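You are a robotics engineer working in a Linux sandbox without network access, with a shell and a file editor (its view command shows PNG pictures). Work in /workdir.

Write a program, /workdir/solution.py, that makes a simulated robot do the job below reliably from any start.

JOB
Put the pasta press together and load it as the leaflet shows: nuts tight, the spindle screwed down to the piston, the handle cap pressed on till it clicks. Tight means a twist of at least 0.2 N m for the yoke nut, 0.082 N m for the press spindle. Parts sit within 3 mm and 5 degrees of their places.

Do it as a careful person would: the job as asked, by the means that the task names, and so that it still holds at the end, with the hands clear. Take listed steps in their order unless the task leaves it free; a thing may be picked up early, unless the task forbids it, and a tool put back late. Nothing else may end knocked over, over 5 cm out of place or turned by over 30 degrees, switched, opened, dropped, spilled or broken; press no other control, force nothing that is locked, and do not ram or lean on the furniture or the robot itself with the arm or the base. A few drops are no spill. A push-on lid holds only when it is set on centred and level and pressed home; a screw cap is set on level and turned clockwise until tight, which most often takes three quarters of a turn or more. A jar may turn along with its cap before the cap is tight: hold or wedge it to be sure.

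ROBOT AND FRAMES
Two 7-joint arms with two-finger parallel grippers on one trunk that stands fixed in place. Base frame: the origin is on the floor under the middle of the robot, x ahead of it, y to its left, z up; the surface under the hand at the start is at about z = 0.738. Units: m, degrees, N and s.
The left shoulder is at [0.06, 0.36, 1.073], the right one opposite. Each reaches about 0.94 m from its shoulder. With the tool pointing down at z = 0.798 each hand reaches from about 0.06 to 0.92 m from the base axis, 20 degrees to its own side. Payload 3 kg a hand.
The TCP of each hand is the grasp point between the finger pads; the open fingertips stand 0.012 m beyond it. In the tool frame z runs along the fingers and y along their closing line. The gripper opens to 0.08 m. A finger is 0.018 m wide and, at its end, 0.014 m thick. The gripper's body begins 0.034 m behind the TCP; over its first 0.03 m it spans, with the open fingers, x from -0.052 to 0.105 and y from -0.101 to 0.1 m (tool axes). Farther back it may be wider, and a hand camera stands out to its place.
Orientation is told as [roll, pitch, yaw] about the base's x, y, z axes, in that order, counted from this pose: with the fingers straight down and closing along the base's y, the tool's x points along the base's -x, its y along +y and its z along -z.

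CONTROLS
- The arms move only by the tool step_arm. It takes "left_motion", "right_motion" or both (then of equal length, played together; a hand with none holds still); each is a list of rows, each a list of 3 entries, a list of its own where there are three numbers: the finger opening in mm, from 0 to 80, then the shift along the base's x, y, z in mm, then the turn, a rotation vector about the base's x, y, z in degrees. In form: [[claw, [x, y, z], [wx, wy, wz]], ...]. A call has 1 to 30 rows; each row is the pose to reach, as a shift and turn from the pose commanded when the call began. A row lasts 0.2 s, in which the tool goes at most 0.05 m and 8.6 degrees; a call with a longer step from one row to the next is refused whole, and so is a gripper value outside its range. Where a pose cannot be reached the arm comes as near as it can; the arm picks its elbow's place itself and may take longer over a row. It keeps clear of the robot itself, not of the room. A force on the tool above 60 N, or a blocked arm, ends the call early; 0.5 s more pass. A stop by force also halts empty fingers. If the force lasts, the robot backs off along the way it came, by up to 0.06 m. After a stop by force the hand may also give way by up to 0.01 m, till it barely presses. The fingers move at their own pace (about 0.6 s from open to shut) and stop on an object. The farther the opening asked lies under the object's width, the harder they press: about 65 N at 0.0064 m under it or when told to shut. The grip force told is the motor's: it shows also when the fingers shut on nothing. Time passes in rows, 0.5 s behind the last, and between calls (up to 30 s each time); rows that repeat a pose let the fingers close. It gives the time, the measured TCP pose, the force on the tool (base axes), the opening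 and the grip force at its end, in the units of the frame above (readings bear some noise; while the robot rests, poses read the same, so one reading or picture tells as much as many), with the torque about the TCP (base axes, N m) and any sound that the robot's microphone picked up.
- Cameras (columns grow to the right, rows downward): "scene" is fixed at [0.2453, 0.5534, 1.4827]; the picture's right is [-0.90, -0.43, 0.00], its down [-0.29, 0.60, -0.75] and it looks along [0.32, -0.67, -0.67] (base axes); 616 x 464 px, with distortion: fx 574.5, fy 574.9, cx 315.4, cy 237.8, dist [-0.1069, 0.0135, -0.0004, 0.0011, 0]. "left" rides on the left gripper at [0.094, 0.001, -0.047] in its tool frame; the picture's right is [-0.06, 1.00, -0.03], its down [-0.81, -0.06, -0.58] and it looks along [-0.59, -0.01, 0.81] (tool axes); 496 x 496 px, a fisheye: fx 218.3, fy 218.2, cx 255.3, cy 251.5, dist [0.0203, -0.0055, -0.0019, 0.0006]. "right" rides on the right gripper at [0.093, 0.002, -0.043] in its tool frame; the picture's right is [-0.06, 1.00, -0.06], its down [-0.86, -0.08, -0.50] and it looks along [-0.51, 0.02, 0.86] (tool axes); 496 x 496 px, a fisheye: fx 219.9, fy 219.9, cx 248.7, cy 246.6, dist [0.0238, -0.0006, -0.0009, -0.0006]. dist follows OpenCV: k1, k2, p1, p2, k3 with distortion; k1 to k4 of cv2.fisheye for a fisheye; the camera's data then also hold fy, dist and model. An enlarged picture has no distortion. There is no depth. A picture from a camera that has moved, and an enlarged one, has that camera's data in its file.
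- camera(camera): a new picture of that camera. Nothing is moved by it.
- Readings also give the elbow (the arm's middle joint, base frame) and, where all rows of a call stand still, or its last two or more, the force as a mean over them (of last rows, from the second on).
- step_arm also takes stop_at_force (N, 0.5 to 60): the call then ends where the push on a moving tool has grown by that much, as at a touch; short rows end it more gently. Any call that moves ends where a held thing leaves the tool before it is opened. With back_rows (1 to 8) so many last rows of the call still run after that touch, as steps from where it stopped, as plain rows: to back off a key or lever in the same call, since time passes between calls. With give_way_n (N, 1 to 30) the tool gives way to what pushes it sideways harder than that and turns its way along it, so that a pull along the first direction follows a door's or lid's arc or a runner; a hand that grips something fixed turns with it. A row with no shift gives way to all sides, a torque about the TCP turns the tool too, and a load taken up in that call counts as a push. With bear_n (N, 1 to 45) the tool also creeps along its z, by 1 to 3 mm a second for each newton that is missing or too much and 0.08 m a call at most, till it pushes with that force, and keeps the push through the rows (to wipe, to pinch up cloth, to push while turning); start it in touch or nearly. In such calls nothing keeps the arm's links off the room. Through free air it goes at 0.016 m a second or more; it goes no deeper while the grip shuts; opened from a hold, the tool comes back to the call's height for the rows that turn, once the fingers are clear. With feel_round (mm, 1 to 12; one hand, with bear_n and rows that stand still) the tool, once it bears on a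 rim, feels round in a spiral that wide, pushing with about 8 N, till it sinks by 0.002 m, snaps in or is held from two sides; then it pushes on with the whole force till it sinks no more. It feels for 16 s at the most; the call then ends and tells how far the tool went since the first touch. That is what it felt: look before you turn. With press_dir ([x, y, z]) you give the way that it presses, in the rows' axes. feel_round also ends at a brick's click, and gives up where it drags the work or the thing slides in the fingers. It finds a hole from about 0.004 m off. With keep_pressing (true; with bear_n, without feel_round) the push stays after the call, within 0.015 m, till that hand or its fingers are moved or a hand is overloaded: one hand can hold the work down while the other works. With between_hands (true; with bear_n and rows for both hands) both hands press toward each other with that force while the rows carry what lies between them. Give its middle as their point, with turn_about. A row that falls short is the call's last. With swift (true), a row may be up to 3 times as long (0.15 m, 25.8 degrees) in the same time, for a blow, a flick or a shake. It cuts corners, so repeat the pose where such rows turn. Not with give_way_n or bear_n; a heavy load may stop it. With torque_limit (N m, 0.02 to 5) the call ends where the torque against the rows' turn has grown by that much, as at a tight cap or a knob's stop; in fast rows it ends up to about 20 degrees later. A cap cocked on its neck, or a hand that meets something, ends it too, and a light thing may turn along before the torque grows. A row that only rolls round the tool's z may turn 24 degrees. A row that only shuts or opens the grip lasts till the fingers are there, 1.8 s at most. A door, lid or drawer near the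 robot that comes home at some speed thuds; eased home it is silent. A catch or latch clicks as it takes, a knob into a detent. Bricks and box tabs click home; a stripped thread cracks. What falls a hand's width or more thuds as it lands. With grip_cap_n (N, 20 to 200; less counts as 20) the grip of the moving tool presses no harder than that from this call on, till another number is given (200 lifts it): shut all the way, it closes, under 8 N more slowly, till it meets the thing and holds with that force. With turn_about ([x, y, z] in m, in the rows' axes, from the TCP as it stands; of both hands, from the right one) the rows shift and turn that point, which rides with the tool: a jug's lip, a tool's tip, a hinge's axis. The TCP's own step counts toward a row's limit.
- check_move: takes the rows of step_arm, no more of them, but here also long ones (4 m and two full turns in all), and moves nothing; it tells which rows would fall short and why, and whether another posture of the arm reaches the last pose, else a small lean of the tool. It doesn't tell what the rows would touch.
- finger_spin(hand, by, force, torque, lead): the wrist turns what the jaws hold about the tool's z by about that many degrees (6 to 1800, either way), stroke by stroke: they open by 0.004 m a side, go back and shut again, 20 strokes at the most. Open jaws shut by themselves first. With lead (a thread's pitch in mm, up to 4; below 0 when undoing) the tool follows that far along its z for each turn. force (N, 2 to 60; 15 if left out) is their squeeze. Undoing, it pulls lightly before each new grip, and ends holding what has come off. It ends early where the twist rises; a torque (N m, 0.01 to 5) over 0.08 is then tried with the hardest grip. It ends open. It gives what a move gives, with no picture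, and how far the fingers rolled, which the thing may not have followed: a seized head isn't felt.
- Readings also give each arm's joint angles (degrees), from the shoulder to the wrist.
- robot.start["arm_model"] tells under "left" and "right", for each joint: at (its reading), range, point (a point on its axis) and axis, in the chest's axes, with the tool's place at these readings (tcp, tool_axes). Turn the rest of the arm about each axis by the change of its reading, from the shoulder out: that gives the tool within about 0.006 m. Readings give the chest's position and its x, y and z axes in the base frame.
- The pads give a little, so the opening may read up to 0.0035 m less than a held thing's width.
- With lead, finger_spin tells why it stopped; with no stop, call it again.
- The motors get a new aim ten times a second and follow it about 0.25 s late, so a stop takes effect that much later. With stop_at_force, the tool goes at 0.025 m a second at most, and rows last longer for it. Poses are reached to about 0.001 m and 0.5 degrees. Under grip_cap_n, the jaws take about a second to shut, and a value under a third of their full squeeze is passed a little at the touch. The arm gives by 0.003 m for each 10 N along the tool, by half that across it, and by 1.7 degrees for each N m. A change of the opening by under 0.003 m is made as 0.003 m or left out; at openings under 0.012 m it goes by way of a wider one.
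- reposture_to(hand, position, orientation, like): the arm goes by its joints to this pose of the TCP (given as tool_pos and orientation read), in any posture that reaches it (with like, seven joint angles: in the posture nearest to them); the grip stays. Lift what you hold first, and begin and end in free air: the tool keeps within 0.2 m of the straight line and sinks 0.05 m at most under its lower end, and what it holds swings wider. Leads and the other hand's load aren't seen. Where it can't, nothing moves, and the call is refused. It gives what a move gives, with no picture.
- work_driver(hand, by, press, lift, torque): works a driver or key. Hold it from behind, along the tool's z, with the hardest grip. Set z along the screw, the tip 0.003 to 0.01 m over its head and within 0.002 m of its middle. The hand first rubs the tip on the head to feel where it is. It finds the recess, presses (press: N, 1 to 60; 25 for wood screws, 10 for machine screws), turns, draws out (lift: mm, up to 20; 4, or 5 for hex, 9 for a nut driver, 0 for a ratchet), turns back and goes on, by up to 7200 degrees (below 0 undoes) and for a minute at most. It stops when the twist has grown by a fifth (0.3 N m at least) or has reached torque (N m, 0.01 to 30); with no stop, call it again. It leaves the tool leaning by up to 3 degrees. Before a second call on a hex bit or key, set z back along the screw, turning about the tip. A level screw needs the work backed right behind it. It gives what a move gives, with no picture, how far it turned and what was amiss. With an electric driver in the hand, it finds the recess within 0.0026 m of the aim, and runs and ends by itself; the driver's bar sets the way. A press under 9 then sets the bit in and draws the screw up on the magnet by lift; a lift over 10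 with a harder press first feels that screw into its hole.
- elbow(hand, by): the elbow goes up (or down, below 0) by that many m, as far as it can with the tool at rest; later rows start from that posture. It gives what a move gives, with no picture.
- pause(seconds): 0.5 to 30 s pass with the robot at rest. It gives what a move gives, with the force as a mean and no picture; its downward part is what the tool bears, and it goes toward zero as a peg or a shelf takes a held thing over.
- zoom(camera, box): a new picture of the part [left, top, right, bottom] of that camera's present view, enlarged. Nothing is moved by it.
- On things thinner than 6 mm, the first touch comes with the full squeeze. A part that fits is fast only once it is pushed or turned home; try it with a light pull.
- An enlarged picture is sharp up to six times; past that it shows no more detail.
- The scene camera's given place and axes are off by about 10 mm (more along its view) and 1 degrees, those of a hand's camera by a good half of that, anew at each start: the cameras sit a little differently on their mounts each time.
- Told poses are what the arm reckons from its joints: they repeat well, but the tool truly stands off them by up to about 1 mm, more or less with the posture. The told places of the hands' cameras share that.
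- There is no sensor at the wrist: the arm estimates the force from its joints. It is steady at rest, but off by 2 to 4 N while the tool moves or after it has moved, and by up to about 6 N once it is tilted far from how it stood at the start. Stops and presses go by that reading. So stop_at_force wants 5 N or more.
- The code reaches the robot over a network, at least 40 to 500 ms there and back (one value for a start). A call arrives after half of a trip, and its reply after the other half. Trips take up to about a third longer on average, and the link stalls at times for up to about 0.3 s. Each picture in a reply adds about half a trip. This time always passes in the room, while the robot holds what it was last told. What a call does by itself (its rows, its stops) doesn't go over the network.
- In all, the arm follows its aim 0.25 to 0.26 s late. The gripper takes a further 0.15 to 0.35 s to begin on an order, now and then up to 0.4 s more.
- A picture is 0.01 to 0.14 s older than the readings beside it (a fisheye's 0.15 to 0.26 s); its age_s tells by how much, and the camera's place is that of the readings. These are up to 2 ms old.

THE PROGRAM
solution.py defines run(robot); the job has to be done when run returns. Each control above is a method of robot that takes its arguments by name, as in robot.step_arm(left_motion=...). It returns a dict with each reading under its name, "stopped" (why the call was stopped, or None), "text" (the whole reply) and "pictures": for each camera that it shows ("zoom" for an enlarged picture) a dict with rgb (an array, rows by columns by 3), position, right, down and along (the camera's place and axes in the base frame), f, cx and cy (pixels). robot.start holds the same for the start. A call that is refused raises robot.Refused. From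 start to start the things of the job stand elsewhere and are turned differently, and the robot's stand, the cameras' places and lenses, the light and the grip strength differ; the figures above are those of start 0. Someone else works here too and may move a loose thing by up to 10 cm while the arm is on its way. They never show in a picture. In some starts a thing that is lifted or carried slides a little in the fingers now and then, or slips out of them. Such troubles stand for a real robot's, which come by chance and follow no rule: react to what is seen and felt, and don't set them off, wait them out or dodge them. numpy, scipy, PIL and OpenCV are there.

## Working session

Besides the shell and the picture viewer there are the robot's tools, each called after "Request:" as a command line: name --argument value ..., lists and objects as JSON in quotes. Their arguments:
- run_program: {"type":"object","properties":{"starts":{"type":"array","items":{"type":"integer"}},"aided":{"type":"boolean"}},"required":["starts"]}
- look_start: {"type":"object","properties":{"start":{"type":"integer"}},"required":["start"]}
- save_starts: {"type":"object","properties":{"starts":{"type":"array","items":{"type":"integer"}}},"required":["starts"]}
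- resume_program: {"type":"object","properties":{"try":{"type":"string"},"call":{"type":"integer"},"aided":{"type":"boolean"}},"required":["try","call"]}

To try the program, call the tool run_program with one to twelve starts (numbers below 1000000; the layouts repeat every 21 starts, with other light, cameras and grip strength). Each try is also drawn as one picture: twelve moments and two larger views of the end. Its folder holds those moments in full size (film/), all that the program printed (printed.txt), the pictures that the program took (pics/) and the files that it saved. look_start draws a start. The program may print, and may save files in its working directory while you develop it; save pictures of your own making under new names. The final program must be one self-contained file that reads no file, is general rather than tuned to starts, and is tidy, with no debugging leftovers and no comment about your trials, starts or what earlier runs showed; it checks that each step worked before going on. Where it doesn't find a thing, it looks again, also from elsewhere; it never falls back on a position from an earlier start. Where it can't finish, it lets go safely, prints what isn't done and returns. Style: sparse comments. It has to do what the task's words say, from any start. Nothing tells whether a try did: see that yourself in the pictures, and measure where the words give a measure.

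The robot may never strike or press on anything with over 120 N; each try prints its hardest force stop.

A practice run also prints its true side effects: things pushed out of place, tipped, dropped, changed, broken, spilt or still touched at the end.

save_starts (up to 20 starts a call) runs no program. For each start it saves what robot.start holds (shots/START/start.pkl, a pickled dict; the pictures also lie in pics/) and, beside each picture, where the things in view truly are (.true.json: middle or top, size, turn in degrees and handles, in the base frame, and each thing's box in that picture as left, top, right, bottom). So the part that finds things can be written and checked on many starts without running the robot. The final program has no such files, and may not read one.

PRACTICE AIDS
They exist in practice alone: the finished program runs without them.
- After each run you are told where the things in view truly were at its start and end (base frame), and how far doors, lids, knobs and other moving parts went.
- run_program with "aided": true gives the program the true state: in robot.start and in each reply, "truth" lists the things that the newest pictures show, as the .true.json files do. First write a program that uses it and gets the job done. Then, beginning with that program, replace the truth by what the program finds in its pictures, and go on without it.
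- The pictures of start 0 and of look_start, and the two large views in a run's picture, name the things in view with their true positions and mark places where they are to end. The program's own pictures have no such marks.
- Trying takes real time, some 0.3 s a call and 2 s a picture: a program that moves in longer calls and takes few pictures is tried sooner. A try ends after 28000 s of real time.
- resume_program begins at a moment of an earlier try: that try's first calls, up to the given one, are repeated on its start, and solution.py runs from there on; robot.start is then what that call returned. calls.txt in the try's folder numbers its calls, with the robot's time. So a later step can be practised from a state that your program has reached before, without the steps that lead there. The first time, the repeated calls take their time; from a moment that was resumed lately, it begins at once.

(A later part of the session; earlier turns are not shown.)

```bash
cd /workdir && ls && wc -l src/* && cat tmp/build
```

```text
__pycache__
old
pics
runs
shots
solution.py
src
start0
tmp
   210 src/a_base.py
   240 src/b_arm.py
   279 src/c_shapes.py
   240 src/d_find.py
   165 src/e_body.py
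   329 src/f_plan.py
   350 src/g_work.py
   379 src/h_job.py
  2192 total
#!/bin/bash
# build            -> dev build;  build RUN CP -> dev build resuming from a checkpoint;  build final
cd /workdir
if [ "$1" = final ]; then
  cat src/*.py | grep -v '# dev$' | sed 's/^          self.survey()/        self.survey()/' > solution.py
else
  R=None; [ -n "$1" ] && R="'/workdir/runs/$1/cp_$2.pkl'" && grep "CHECKPOINT $2 " runs/$1/log.txt
  (cat src/*.py tmp/dev.py; echo "RESUME = $R"; [ -n "$3" ] && cat $3) > solution.py
fi
python -m py_compile solution.py && (python -m pyflakes solution.py 2>/dev/null; true)
```

```bash
cd /workdir && cat src/a_base.py src/b_arm.py
```

```text
"""Assembles and loads the pasta press, guided by the two hand cameras and by touch."""
import contextlib
import copy
import functools
import heapq
import itertools
from collections import namedtuple

import cv2
import numpy as np
from scipy import ndimage
from scipy.optimize import least_squares
from scipy.spatial.transform import Rotation

MM = 0.001
UP = np.array([0.0, 0.0, 1.0])
FINGERS_DOWN = np.diag([-1.0, 1.0, -1.0])


class Trouble(Exception):
    """A step did not work out."""


def first(items):
    return items[0]


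def unit(v):
    return v / np.maximum(np.linalg.norm(v, axis=-1, keepdims=True), 1e-12)


def turn(rotvec):
    return Rotation.from_rotvec(np.asarray(rotvec, float), degrees=True).as_matrix()


def turn_of(matrix):
    return Rotation.from_matrix(matrix).as_rotvec(degrees=True)


def yawed(angle):
    return turn([0, 0, angle])


def heading(v):
    return float(np.degrees(np.arctan2(v[1], v[0])))


def wrap(angle, period=360.0):
    return (angle + period / 2) % period - period / 2


def at_height(p, z):
    return np.array([p[0], p[1], z])


def apart(p, q):
    return float(np.hypot(p[0] - q[0], p[1] - q[1]))


# ---------------------------------------------------------------- pictures

class View:
    """A picture of a hand camera; mount corrects the told camera pose (shift, turn)."""

    def __init__(self, picture, mount):
        self.rgb = np.ascontiguousarray(picture['rgb'])
        self.told_pos = np.array(picture['position'], float)
        u, _, vt = np.linalg.svd(np.column_stack([picture[k] for k in ('right', 'down', 'along')]))
        self.told_axes = u @ vt
        self.focal = np.array([picture['f'], picture.get('fy') or picture['f']], float)
        self.centre = np.array([picture['cx'], picture['cy']], float) - 0.5
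        self.fisheye = picture.get('model') == 'fisheye'
        if self.fisheye:
            self.lens = np.r_[np.asarray(picture['dist'], float)[::-1], 1.0]
        self.slopes = {}
        self.remount(mount)

    def remount(self, mount):
        self.pos = self.told_pos + self.told_axes @ mount[:3]
        self.axes = self.told_axes @ turn(mount[3:])

    def project(self, points):
        p = (points - self.pos) @ self.axes
        if self.fisheye:
            r = np.maximum(np.hypot(p[..., 0], p[..., 1]), 1e-9)
            angle = np.minimum(np.arctan2(r, p[..., 2]), 1.5)
            gain = angle * np.polyval(self.lens, angle ** 2) / r
        else:
            gain = 1 / np.maximum(p[..., 2], 1e-4)
        return p[..., :2] * gain[..., None] * self.focal + self.centre

    def sees(self, points, past_fingers=True):
        """Whether points lie in the picture and clear of the hand's own outline."""
        px = self.project(points)
        size = np.array(self.rgb.shape[1::-1])
        inside = np.all((px > 2) & (px < size - 3), axis=-1)
        if self.fisheye:
            inside &= np.linalg.norm(px - self.centre, axis=-1) < 0.485 * size[0]
        p = (points - self.pos) @ self.axes
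        inside &= p[..., 1] < 0.9 * p[..., 2]
        if past_fingers:
            inside &= (p[..., 1] < 0.25 * p[..., 2]) | (np.abs(p[..., 0]) < 0.28 * p[..., 2])
        return inside

    def sample(self, image, px):
        px = np.asarray(px, np.float32)
        return cv2.remap(image, px[..., 0], px[..., 1], cv2.INTER_LINEAR, borderMode=cv2.BORDER_REPLICATE)

    def gradient(self, sigma):
        """Colour contrast across columns and across rows, as steps of log brightness."""
        if sigma not in self.slopes:
            image = blur(np.log(self.rgb.astype(np.float32) + 20), sigma)
            gain = 2.5 * np.hypot(sigma, 0.9) / 8
            self.slopes = {sigma: [cv2.Sobel(image, cv2.CV_32F, dx, 1 - dx, scale=gain) for dx in (1, 0)]}
        return self.slopes[sigma]


class Grid:
    """Level raster; rows run along x, columns along y."""

    def __init__(self, low, high, step):
        self.low, self.step = np.array(low[:2], float), step
        self.shape = tuple(np.ceil((np.array(high[:2]) - self.low) / step).astype(int))

    def points(self, z):
        return self.place(np.moveaxis(np.indices(self.shape), 0, -1), z)

    def place(self, cells, z):
        xy = self.low + np.asarray(cells) * self.step
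        return np.concatenate([xy, np.broadcast_to(z, xy.shape[:-1])[..., None]], axis=-1)

    def cell(self, points):
        cells = np.rint((np.asarray(points)[..., :2] - self.low) / self.step).astype(int)
        cells = np.clip(cells, 0, np.array(self.shape) - 1)
        return cells[..., 0], cells[..., 1]


def blur(image, sigma):
    return cv2.GaussianBlur(image, (0, 0), sigma)


def peak_offset(before, peak, after):
    return np.clip(0.5 * (before - after) / np.minimum(before - 2 * peak + after, -1e-9), -1, 1)


# ---------------------------------------------------------------- camera calibration

def table_matches(views, height, step, reach):
    """Pairs of table points that two views show with the same grain."""
    middle = np.mean([v.pos for v in views], axis=0)
    grid = Grid(middle - [0.27, 0.36, 0], middle + [0.33, 0.36, 0], step)
    points = grid.points(height)
    half, span = 11, int(np.ceil(reach / step))
    wide = half + span
    maps = []
    for view in views:
        grey = np.log(view.sample(view.rgb, view.project(points)).mean(axis=2, dtype=np.float32) + 10)
        grain = blur(grey, 0.9) - blur(grey, 4)
        plain = view.sees(points) & (unit(view.pos - points)[..., 2] > 0.6)
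        if reach < 20 * MM:
            plain &= np.abs(grain) < 0.2
        maps.append((np.clip(grain, -0.06, 0.06), ndimage.minimum_filter(plain, 2 * half + 1)))
    matches = []
    for a, b in itertools.combinations(range(len(views)), 2):
        both = maps[a][1] & maps[b][1]
        cells = []
        for i, j in itertools.product(*(range(wide, n - wide, 2 * half) for n in grid.shape)):
            if not both[i, j]:
                continue
            score = cv2.matchTemplate(maps[b][0][i - wide:i + wide + 1, j - wide:j + wide + 1],
                                      maps[a][0][i - half:i + half + 1, j - half:j + half + 1],
                                      cv2.TM_CCOEFF_NORMED)
            _, best, _, (v, u) = cv2.minMaxLoc(score)
            if best > 0.7 and 0 < u < 2 * span and 0 < v < 2 * span:
                cells.append([i, j, i + u - span + peak_offset(*score[u - 1:u + 2, v]),
                              j + v - span + peak_offset(*score[u, v - 1:v + 2])])
        if cells:
            cells = np.array(cells)
            rays = [(grid.place(c, height) - views[k].pos) @ views[k].axes
                    for k, c in ((a, cells[:, :2]), (b, cells[:, 2:]))]
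            matches.append((a, b, *rays))
    return matches


def calibrate(views, height):
    """The camera's mount and the table's height at which all views agree on the table's grain."""
    def on_table(view, rays, z):
        d = rays @ view.axes.T
        return view.pos[:2] + d[:, :2] * ((z - view.pos[2]) / d[:, 2:])

    def apply(x):
        mount = np.r_[x[:3] * MM, x[3:6] / 10]
        for view in views:
            view.remount(mount)
        return mount, height + x[6] * MM

    def misfit(x, matches):
        _, z = apply(x)
        gaps = [on_table(views[a], p, z) - on_table(views[b], q, z) for a, b, p, q in matches]
        nearer = np.mean([v.told_pos[2] - height for v in views]) / np.mean([v.pos[2] - z for v in views])
        return np.r_[np.concatenate(gaps).ravel() * nearer / MM, x / 30]

    x = np.zeros(7)
    for step, reach, scale in ((3, 48, 2.0), (2, 10, 0.7), (1.3, 4, 0.4)):
        matches = table_matches(views, apply(x)[1], step * MM, reach * MM)
        if sum(len(m[2]) for m in matches) < 40:
            raise Trouble('the hand camera sees too little of the table')
        for soft in (4 * scale, scale):
            x = least_squares(misfit, x, loss='cauchy', f_scale=soft, args=(matches,), xtol=1e-4).x
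    return apply(x)


# ---------------------------------------------------------------- arms

def attitude(yaw, lean=(0, 0, 0)):
    """Tool axes: fingers down, turned by yaw, then leant by a level rotation vector."""
    return turn(lean) @ yawed(yaw) @ FINGERS_DOWN


def lean_of(axes):
    axis = np.cross(-UP, axes[:, 2])
    return unit(axis) * np.degrees(np.arctan2(np.linalg.norm(axis), -axes[2, 2]))


def yaw_of(axes):
    return heading(-(turn(-lean_of(axes)) @ axes)[:, 0])


def stacked(rows):
    return [np.array(stack) for stack in zip(*rows)]


def rows_between(start, goal, spin, stride, upright):
    """Rows of position and axes that yaw by spin on the way; upright lets the lean yaw along."""
    yaws = yaw_of(start[1]), yaw_of(start[1]) + spin
    leans = [yawed(-yaw * upright) @ lean_of(axes) for yaw, (_, axes) in zip(yaws, (start, goal))]
    angle = np.hypot(spin, 1.3 * np.linalg.norm(leans[1] - leans[0]))
    count = max(1, int(np.ceil(max(np.linalg.norm(goal[0] - start[0]) / stride, angle / 7.5))))
    pace = np.r_[0.3, 0.7, np.ones(count - 2), 0.7, 0.3] if count > 1 and stride > 5 * MM else np.ones(count)
    rows = []
    for share in np.cumsum(pace) / count:
        pos, yaw, lean = (a + (b - a) * share for a, b in ((start[0], goal[0]), yaws, leans))
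        rows.append((pos, attitude(yaw, yawed(yaw * upright) @ lean)))
    return rows


class Arm:
    """One arm with its gripper and camera; pos and axes follow the commanded pose."""

    def __init__(self, robot, readings, side):
        self.robot, self.readings, self.side = robot, readings, side
        self.sign = 1 if side == 'left' else -1
        self.model = {k: np.array(v, float) for k, v in robot.start['arm_model'][side].items()}
        self.shoulder = self.model['point'][0] + readings['chest position']
        self.pos, self.axes = self.measured()
        self.settled, self.resting = 1, True
        self.claw, self.heard = 80 * MM, ''
        self.mount = np.zeros(6)
        self.lens = View(robot.start['pictures'][side], self.mount)
        self.bracket = (self.lens.told_pos - self.pos) @ self.axes, self.axes.T @ self.lens.told_axes

    def read(self, name):
        return np.array(self.readings[f'{self.side}_{name}'], float)

    def measured(self):
        spin = Rotation.from_euler('xyz', self.read('orientation'), degrees=True).as_matrix()
        return self.read('tool_pos'), spin @ FINGERS_DOWN

    def call(self, control, **arguments):
        reply = getattr(self.robot, control)(**arguments)
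        self.readings.update({k: v for k, v in reply.items() if k != 'pictures'})
        self.heard += str(reply.get('heard') or '')
        return reply

    def trust_readings(self, share=1.0):
        pos, axes = self.measured()
        pos = pos - self.give()
        self.pos = self.pos + share * (pos - self.pos)
        self.axes = turn(share * turn_of(axes @ self.axes.T)) @ self.axes
        if share == 1.0:
            self.settled = 1

    def give(self):
        force = self.read('contact_force')
        if np.linalg.norm(force) < 4:
            return np.zeros(3)
        return 0.15 * MM * (force + self.axes[:, 2] * (force @ self.axes[:, 2]))

    def play(self, poses, free=True, **options):
        """Runs (position, axes) rows; free tells that the hand ends up touching nothing."""
        rows = [[self.claw / MM, ((p - self.pos) / MM).tolist(), turn_of(a @ self.axes.T).tolist()] for p, a in poses]
        reply = self.call('step_arm', **{f'{self.side}_motion': rows}, **options)
        self.pos, self.axes = poses[-1]
        self.resting = False
        astray = np.linalg.norm(self.measured()[0] - self.give() - self.pos) > 3 * MM
        if reply['stopped'] or astray or {'bear_n', 'give_way_n'} & set(options):
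            self.trust_readings()
        elif free:
            self.settled = min(self.settled + 1, 6)
            self.trust_readings(1 / self.settled)
        return reply['stopped']

    def path(self, start, goal, stride=45 * MM, upright=False):
        """Rows from one pose to another, turning the way round that the wrist allows."""
        spin = wrap(yaw_of(goal[1]) - yaw_of(start[1]))
        ways = []
        for angle in (spin, spin - np.copysign(360, spin)):
            rows = rows_between(start, goal, angle, stride, upright)
            ways.append((wrist_angles(self, *stacked(rows))[0].max() + 5 * len(ways), rows))
            if ways[0][0] < 165:
                break
        return min(ways, key=first)[1]

    def move(self, pos, axes=None, stride=45 * MM, rest=0, **options):
        rows = self.path((self.pos, self.axes), (np.array(pos, float), self.axes if axes is None else axes), stride)
        return self.follow(rows + rows[-1:] * rest, **options)

    def follow(self, rows, **options):
        """Runs any number of rows, and tells why they were stopped, if they were."""
        while rows:
            batch, rows = rows[:22], rows[22:]
            stopped = self.play(self.path((self.pos, self.axes), batch[0])[:-1] + batch, **options)
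            pos, axes = batch[-1]
            if stopped or np.linalg.norm(pos - self.pos) > 30 * MM or np.linalg.norm(turn_of(axes @ self.axes.T)) > 12:
                return stopped or 'the arm fell short'
        return None

    def pose_at(self, joints):
        pos, axes = self.model['tcp'], np.eye(3)
        for point, axis, angle in list(zip(self.model['point'], self.model['axis'], joints - self.model['at']))[::-1]:
            spin = turn(axis * angle)
            pos, axes = point + spin @ (pos - point), spin @ axes
        return pos, axes

    def reposture(self, pos, axes, joints):
        orientation = Rotation.from_matrix(axes @ FINGERS_DOWN).as_euler('xyz', degrees=True)
        with contextlib.suppress(self.robot.Refused):
            self.call('reposture_to', hand=self.side, position=pos.tolist(), orientation=orientation.tolist(),
                      like=joints.tolist())
            self.pos, self.axes, self.settled, self.resting = pos, axes, 3, False

    def raise_elbow(self):
        """Brings the elbow straight up, as the clearances are reckoned, with the tool nearly at rest."""
        def misfit(joints, swivel):
            pos, axes = self.pose_at(joints)
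            return np.r_[(pos - here[0]) / MM, 5 * turn_of(axes @ here[1].T), joints[2] - swivel]

        joints = self.read('joint angles')
        here = self.pose_at(joints)
        for swivel in np.linspace(joints[2], 0, int((abs(joints[2]) + 45) / 25))[1:]:
            joints = least_squares(misfit, joints, args=(swivel,)).x
            self.reposture(self.pos, self.axes, joints)

    def untwist(self):
        """Takes a forearm that has rolled over back to its plain posture."""
        joints = self.read('joint angles')
        if abs(joints[4]) > 120:
            self.reposture(at_height(self.pos, max(self.pos[2], self.shoulder[2])), attitude(heading(self.pos - self.shoulder)),
                           np.r_[joints[:2], 0, joints[3], 0, 75, 0])

    def set_claw(self, opening, rows=1, **options):
        self.claw = float(np.clip(opening, 0, 80 * MM))
        self.play([(self.pos, self.axes)] * rows, free=False, **options)
        return float(self.read('opening'))

    def squeeze(self):
        """The grip force as a mean of several readings."""
        forces = []
        for _ in range(3):
            self.call('pause', seconds=0.5)
            forces.append(self.read('grip_force'))
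        return float(np.mean(forces))

    def pinch_softly(self, width):
        """Feels for an opening that just holds a soft thing; a long closing stroke would crush it."""
        wide = self.claw
        for attempt in range(8):
            ready = width + (0.2 - 0.3 * min(attempt, 5)) * MM
            self.set_claw(wide)
            opening = self.set_claw(min(self.set_claw(ready, rows=2), ready) - 2 * MM)
            if self.squeeze() > 1.3 - 0.06 * attempt:
                break
        self.claw = min(self.claw, opening + MM)
        return opening

    def nudge(self, step):
        return self.move(self.pos + step, stride=2 * MM, rest=2, free=False)

    def press(self, depth, limit, till_click=False):
        """Presses down by depth, or as far as the limit of force allows, and takes the force off again."""
        start, asked = self.measured()[0], np.zeros(3)
        for _ in range(30):
            short, force = depth - (start - self.measured()[0])[2], self.read('contact_force')
            if short < 0.4 * MM or force[2] > limit or (till_click and self.clicked()):
                break
            step = at_height(0.15 * MM * force * (np.abs(force) > 2), -min(short, (5 if force[2] < limit - 12 else 2) * MM))
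            asked += step
            if self.nudge(step):
                break
        slack = self.measured()[0] - start - asked
        if self.read('contact_force')[2] > 3:
            self.move(self.pos + slack, stride=4 * MM, rest=3, free=False)
        self.trust_readings()

    def clicked(self):
        return 'snap' in self.heard or 'click' in self.heard

    def spin(self, angle, lead, torque):
        """Turns what lies between the fingers, and tells whether the twist rose to the torque."""
        reply = self.call('finger_spin', hand=self.side, by=angle, force=25, lead=lead, torque=torque)
        self.claw, self.resting = float(self.read('opening')), False
        self.trust_readings()
        return 'torque asked' in str(reply['stopped'])

    def camera_at(self, pos, axes):
        self.lens.told_pos, self.lens.told_axes = pos + axes @ self.bracket[0], axes @ self.bracket[1]
        self.lens.remount(self.mount)
        return self.lens

    def come_to_rest(self):
        for _ in range(4):
            if self.resting:
                break
            pos, axes = self.measured()
            self.call('pause', seconds=0.5)
            self.resting = (np.linalg.norm(self.measured()[0] - pos) < 0.2 * MM
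                            and np.linalg.norm(turn_of(self.measured()[1] @ axes.T)) < 0.12)

    def enlarge(self, low, high):
        self.come_to_rest()
        box = np.r_[np.maximum(low, 0), np.minimum(high, self.lens.rgb.shape[1::-1])]
        reply = self.call('zoom', camera=self.side, box=[int(round(v)) for v in box])
        return View(reply['pictures']['zoom'], self.mount)

    def overview(self):
        """A wide picture of what lies under and ahead of the hand."""
        lens = self.camera_at(*self.measured())
        middle = lens.project(lens.pos + lens.axes[:, 2] - UP)
        middle[1] = max(middle[1], lens.centre[1] - 0.3 * lens.focal[1])
        return self.enlarge(middle - 0.6 * lens.focal, middle + 0.6 * lens.focal)

    def zoom(self, centre, radius):
        """An enlarged picture of a ball round a point."""
        lens = self.camera_at(*self.measured())
        sight = unit(centre - lens.pos)
        across = unit(np.cross(lens.axes[:, 1], sight))
        px = lens.project(centre + radius * np.array([across, -across, np.cross(sight, across), np.cross(across, sight)]))
        middle = np.clip((px.min(axis=0) + px.max(axis=0)) / 2, 30, np.array(lens.rgb.shape[1::-1]) - 30)
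        half = np.clip(np.ptp(px, axis=0) / 2, 28, 130)
        return self.enlarge(middle - half, middle + half)
```

```bash
cd /workdir && cat src/c_shapes.py
```

```text
# ---------------------------------------------------------------- shapes (mm, before scaling)

def ring(radius, z, x=0):
    """Edge samples as rows of point and tangent."""
    a = np.linspace(0, 2 * np.pi, int(np.clip(3 * radius, 12, 56)), endpoint=False)
    return np.column_stack([x + radius * np.cos(a), radius * np.sin(a), 0 * a + z, -np.sin(a), np.cos(a), 0 * a])


def line(start, end, step=4):
    start, end = np.array(start, float), np.array(end, float)
    count = max(5, int(np.linalg.norm(end - start) / step))
    points = start + (np.arange(count)[:, None] + 0.5) / count * (end - start)
    return np.column_stack([points, np.tile(unit(end - start), (count, 1))])


def frame(length, width, z, x=0, step=4):
    corners = [(x + a * length / 2, b * width / 2, z) for a, b in ((1, 1), (-1, 1), (-1, -1), (1, -1))]
    return np.vstack([line(corners[k - 1], corners[k], step) for k in range(4)])


def uprights(width, low, high):
    return np.vstack([line((a, b, low), (a, b, high), 2) for a in (-width / 2, width / 2) for b in (-width / 2, width / 2)])


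class Solid:
    """A box, or a cylinder along one of the axes."""

    def __init__(self, low, high, axis=None):
        self.middle, self.half = np.add(high, low) / 2, np.subtract(high, low) / 2
        self.axis = axis
        self.across = [k for k in range(3) if k != axis]

    def blocks(self, eye, points):
        origin, ray = eye - self.middle, points - eye + 1e-9
        half = self.half - 0.3
        ends = np.stack([(-half - origin) / ray, (half - origin) / ray])
        enter, leave = ends.min(axis=0).max(axis=-1), ends.max(axis=0).min(axis=-1)
        if self.axis is not None:
            o, d = origin[self.across], ray[..., self.across]
            square = (d * d).sum(axis=-1)
            nearest = -(d @ o) / square
            inside = nearest ** 2 - (o @ o - half[self.across[0]] ** 2) / square
            spread = np.sign(inside) * np.sqrt(np.abs(inside))
            enter, leave = np.maximum(enter, nearest - spread), np.minimum(leave, nearest + spread)
        return np.maximum(enter, 0) < np.minimum(leave, 1)

    def distance(self, points, beneath):
        """How far points are from the solid and, if beneath, from the space under it."""
        offset = points - self.middle
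        above = np.maximum((offset[..., 2] if beneath else np.abs(offset[..., 2])) - self.half[2], 0)
        if self.axis == 2:
            return np.hypot(np.maximum(np.hypot(offset[..., 0], offset[..., 1]) - self.half[0], 0), above)
        x, y = (np.maximum(np.abs(offset[..., k]) - self.half[k], 0) for k in (0, 1))
        return np.sqrt(x * x + y * y + above * above)

    def flanks(self, eye):
        """The two lines along which a cylinder's side meets the background."""
        if self.axis is None or self.half[self.axis] < 2:
            return []
        along, radius = np.eye(3)[self.axis], self.half[self.across[0]]
        toward = (eye - self.middle) * (1 - along)
        cosine = radius / max(np.linalg.norm(toward), 1e-9)
        if cosine > 0.6:
            return []
        toward, extent = unit(toward), along * self.half
        feet = [self.middle + radius * (cosine * toward + side * np.sqrt(1 - cosine ** 2) * np.cross(along, toward))
                for side in (1, -1)]
        return [line(p - extent, p + extent, 3) for p in feet]


def drum(radius, low, high, x=0):
    return Solid((x - radius, -radius, low), (x + radius, radius, high), 2)


def bar(radius, start, end, z):
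    return Solid((start, -radius, z - radius), (end, radius, z + radius), 0)


def block(length, width, low, high, x=0):
    return Solid((x - length / 2, -width / 2, low), (x + length / 2, width / 2, high))


class Shape:
    def __init__(self, solids, edges):
        self.solids, self.edges = solids, np.vstack(edges)
        self.height = max(s.middle[2] + s.half[2] for s in solids)
        self.radius = max(abs(s.middle[0]) + s.half[0] for s in solids)
        self.breadth = max(s.half[1] for s in solids)
        self.long = self.radius > self.breadth
        flanks = [s.middle + s.half * (x, y, 0) for s in solids if s.axis == 0 for x in (-1, 0, 1) for y in (-1, 1)]
        belts = [ring(s.half[0], s.middle[2] + z * s.half[2], s.middle[0])[::4, :3]
                 for s in solids if s.axis == 2 and s.half[2] > 30 for z in (-0.5, 0, 0.5)]
        self.rim = np.vstack([self.edges[::3, :3], *flanks, *belts])


ROD_X, DECK, ROD_TOP, BOARD = 60, 80, 244, 11.5
SHAPES = {
    'stand': Shape([block(159, 79, 68, DECK - 0.4), block(12, 64, 8, 68, -72), block(12, 64, 8, 68, 72),
                    block(43, 99, 0, 7.6, -88), block(43, 99, 0, 7.6, 88),
                    drum(4, DECK, ROD_TOP - 2, -ROD_X), drum(4, DECK, ROD_TOP - 2, ROD_X)],
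                   [frame(159, 79, DECK - 0.4), ring(25.2, DECK), frame(43, 99, 7.6, -88, 6), frame(43, 99, 7.6, 88, 6),
                    ring(3, ROD_TOP, -ROD_X), ring(3, ROD_TOP, ROD_X)]),
    'rods': Shape([drum(4, 220, ROD_TOP - 2, x) for x in (-ROD_X, ROD_X)], [ring(3, ROD_TOP, x) for x in (-ROD_X, ROD_X)]),
    'board': Shape([block(170, 60, 0, BOARD), block(146, 24, BOARD, 41)], [frame(170, 60, BOARD)]),
    'die': Shape([drum(24, 0, 15), drum(23, 15, 16)], [ring(23, 16), ring(24, 15), ring(24, 0.5)]),
    'barrel': Shape([drum(29, 0, 16), drum(25, 20, 100)], [ring(25, 100), ring(21, 99), ring(29, 16), ring(29, 0)]),
    'dough': Shape([drum(19, 3, 67), drum(16, 67, 70)], [ring(19, 67), ring(16, 70), ring(19, 3)]),
    'piston': Shape([drum(20.5, 1.5, 36.5), drum(19, 36.5, 38)], [ring(20.5, 36.5), ring(20.5, 1.5)]),
    'pillar': Shape([drum(9, 0, 132)], [ring(9, 132), ring(5.5, 132), ring(9, 0)]),
    'yoke': Shape([block(155.4, 35.4, 0, 15.8), drum(15, 16, 26)],
                  [frame(155.4, 35.4, 15.7), frame(155.4, 35.4, 0.3), ring(15, 26), ring(9.5, 26),
                   ring(4.5, 16, -ROD_X), ring(4.5, 16, ROD_X)]),
    'nut': Shape([drum(14.8, 5, 16), drum(9, 0, 5)], [ring(14.7, 16), ring(4.6, 16), ring(14.8, 5), ring(9, 0), ring(4.6, 0)]),
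    'spindle': Shape([drum(6, 0, 16), drum(7.7, 16, 80), drum(13.8, 80, 98), block(12, 12, 98, 113), drum(3, 114, 123)],
                     [ring(13.8, 98), ring(13.8, 80), ring(6, 0.5), ring(2.2, 123),
                      frame(12, 12, 113, step=2), frame(12, 12, 98, step=2), uprights(12, 98, 113)]),
    'handle': Shape([drum(16, 0, 16), bar(5, -30, -16, 8), bar(5, 16, 30, 8), bar(8, -79, -31, 8), bar(8, 31, 79, 8)],
                    [ring(16, 16), ring(16, 0), frame(15, 15, 16, step=2)]),
    'cap': Shape([drum(11, 0, 15), drum(7, 19, 20)], [ring(10.8, 15), ring(10.8, 0), ring(7, 20), ring(4.3, 0), ring(3.2, 0.2)]),
}
SLANTS = {'spindle': 84.5, 'barrel': 92.7}


class Thing:
    """A shape somewhere in the room; pos is the middle of its foot."""

    def __init__(self, kind, scale, pos, axes=None):
        self.kind, self.shape, self.scale = kind, SHAPES[kind], scale
        self.pos, self.axes = np.array(pos, float), np.eye(3) if axes is None else axes
        self.score = 0.0

    def moved(self, pos, axes=None):
        return Thing(self.kind, self.scale, pos, self.axes if axes is None else axes)

    def tipped(self, spot, yaw, angle):
        """The thing resting on a spot, tipped by an angle."""
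        axes = yawed(yaw) @ turn([0, angle, 0])
        height = self.shape.height if angle == 180 else -axes[2, 0] * self.shape.solids[0].half[0]
        return self.moved(spot + at_height(-axes[:, 2] * self.shape.height / 2, height) * self.scale, axes)

    def reverse(self):
        """Lets the other end count as the foot."""
        self.pos, self.axes = self.world([0, 0, self.shape.height]), self.axes * (1, -1, -1)

    def world(self, points):
        return self.pos + (np.asarray(points) * self.scale) @ self.axes.T

    def local(self, points):
        return (points - self.pos) @ self.axes / self.scale

    @property
    def yaw(self):
        return wrap(heading(self.axes[:, 1]) - 90)

    @property
    def lying(self):
        return abs(self.axes[2, 2]) < 0.6

    @property
    def slant(self):
        """The angle from upright at which the thing rests."""
        return SLANTS.get(self.kind, 90) if self.lying else 0 if self.axes[2, 2] > 0 else 180

    @property
    def middle(self):
        return self.world([0, 0, self.shape.height / 2])

    @property
    def rim(self):
        """Points all round the thing."""
        return self.world(self.shape.rim)

    @property
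    def reach(self):
        return np.hypot(self.shape.radius, self.shape.height / 2) * self.scale

    def distance(self, points, beneath=True):
        points = self.local(points)
        return self.scale * np.min([s.distance(points, beneath and not self.slant) for s in self.shape.solids], axis=0)

    def hides(self, eye, points):
        eye, points = self.local(eye), self.local(points)
        return np.any([s.blocks(eye, points) for s in self.shape.solids], axis=0)

    def edges_from(self, eye):
        """Points and tangents of the edges that face an eye."""
        edges = np.vstack([self.shape.edges] + [f for s in self.shape.solids for f in s.flanks(self.local(eye))])
        edges = edges[~self.hides(eye, self.world(edges[:, :3]))]
        return self.world(edges[:, :3]), edges[:, 3:] @ self.axes.T

    def outline(self, view, others=()):
        points, tangents = self.edges_from(view.pos)
        shown = view.sees(points, past_fingers=False)
        for thing in others:
            shown &= ~thing.hides(view.pos, points)
        return points[shown], tangents[shown]


# ---------------------------------------------------------------- fitting shapes to edges

def shift(direction, spread=30.0):
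    """A way in which a fit may move a thing: shift, turn and growth per mm, and the expected mm."""
    return np.r_[np.asarray(direction) * MM, 0, 0, 0, 0, spread]


def swing(axis, lever, spread=30.0):
    return np.r_[0, 0, 0, np.asarray(axis) / lever, 0, spread]


SLIDE = [shift([1, 0, 0]), shift([0, 1, 0])]
GROW = np.r_[0, 0, 0, 0, 0, 0, 1 / 150, 30.0]


def edge_evidence(thing, view, ways, pivot, reach, others):
    """Per outline point: how each way moves it across its edge, and the edges found beside it (mm)."""
    points, tangents = thing.outline(view, others)
    if len(points) < 6:
        return None
    sight = unit(points - view.pos)
    across = np.cross(tangents, sight)
    weight, across = np.linalg.norm(across, axis=1), unit(across)
    px = view.project(points)
    per_mm = view.project(points + across * MM) - px
    along = unit(view.project(points + tangents * MM) - px)
    pixel = 1 / np.median(np.linalg.norm(per_mm, axis=1))
    offsets = np.linspace(-1, 1, 49) * (1.5 * reach + 2 * pixel)
    spacing = offsets[1] - offsets[0]
    sigma = round(2 * np.clip(max(0.2, spacing) / pixel, 0.9, 3)) / 2
    spots = px[:, None] + per_mm[:, None] * offsets[:, None]
    gx, gy = (view.sample(g, spots) for g in view.gradient(sigma))
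    ax, ay = along[:, 0, None, None], along[:, 1, None, None]
    step, skew = (np.linalg.norm(g, axis=2) / np.sqrt(3) for g in (gx * ay - gy * ax, gx * ax + gy * ay))
    before, here, after = step[:, :-2], step[:, 1:-1], step[:, 2:]
    strength = np.maximum(here - skew[:, 1:-1] - 0.01, 0) / (here + 0.06) * ((here >= before) & (here > after))
    found = offsets[1:-1] + spacing * peak_offset(before, here, after)
    lever = points - pivot
    rates = across @ ways[:, :3].T + np.cross(lever, across) @ ways[:, 3:6].T + np.outer((lever * across).sum(axis=1), ways[:, 6])
    best = np.argsort(-strength, axis=1)[:, :5]
    return (rates / MM, np.take_along_axis(found, best, 1), np.take_along_axis(strength, best, 1),
            weight, np.full(len(points), max(0.25, 0.6 * pixel)))


def fit(thing, views, ways, reach, others=(), pivot=None):
    """The thing moved onto the edges within reach (mm) of it; its score is the share of outline found."""
    ways = np.array(ways)
    total = np.zeros(len(ways))
    stiffness = 4 / ways[:, 7] ** 2
    thing = thing.moved(thing.pos)
    for search, span in enumerate([r for r in (reach, reach / 3, reach / 9) if r > 1.2] + [1.0]):
        centre = pivot if pivot is not None else thing.middle if thing.lying else thing.pos
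        evidence = [e for v in views if (e := edge_evidence(thing, v, ways, centre, span, others))]
        if not evidence:
            return thing
        rates, found, strength, weight, sharpness = (np.concatenate(e) for e in zip(*evidence))

        def support(x, width):
            return strength * np.exp(-0.5 * ((found - (rates @ x)[:, None]) / np.maximum(width, sharpness)[:, None]) ** 2)

        x = np.zeros(len(ways))
        if search == 0:
            wide = ways[:, 7] > span / 3
            ticks = np.linspace(-span, span, (9, 9, 9, 7, 5, 3, 3)[wide.sum()])
            x = np.array(max(itertools.product(*(ticks if w else [0.0] for w in wide)),
                             key=lambda t: weight @ support(np.array(t), (ticks[1] - ticks[0]) / 2).max(axis=1)))
        for width in span * np.geomspace(0.3, 0.12, 8):
            pull = support(x, width)
            share = pull.sum(axis=1) + 1e-9
            trust = weight * share / (share + 0.1) * (0.25 / sharpness) ** 2
            x = np.linalg.solve((rates.T * trust) @ rates + np.diag(stiffness),
                                (rates.T * trust) @ ((pull * found).sum(axis=1) / share) - stiffness * total)
        total += x
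        change = x @ ways
        spin = turn(np.degrees(change[3:6]))
        thing = Thing(thing.kind, thing.scale * (1 + change[6]),
                      centre + change[:3] + spin @ (thing.pos - centre), spin @ thing.axes)
    thing.score = float(weight @ support(x, 0.4).max(axis=1) / (weight.sum() + 5))
    return thing
```

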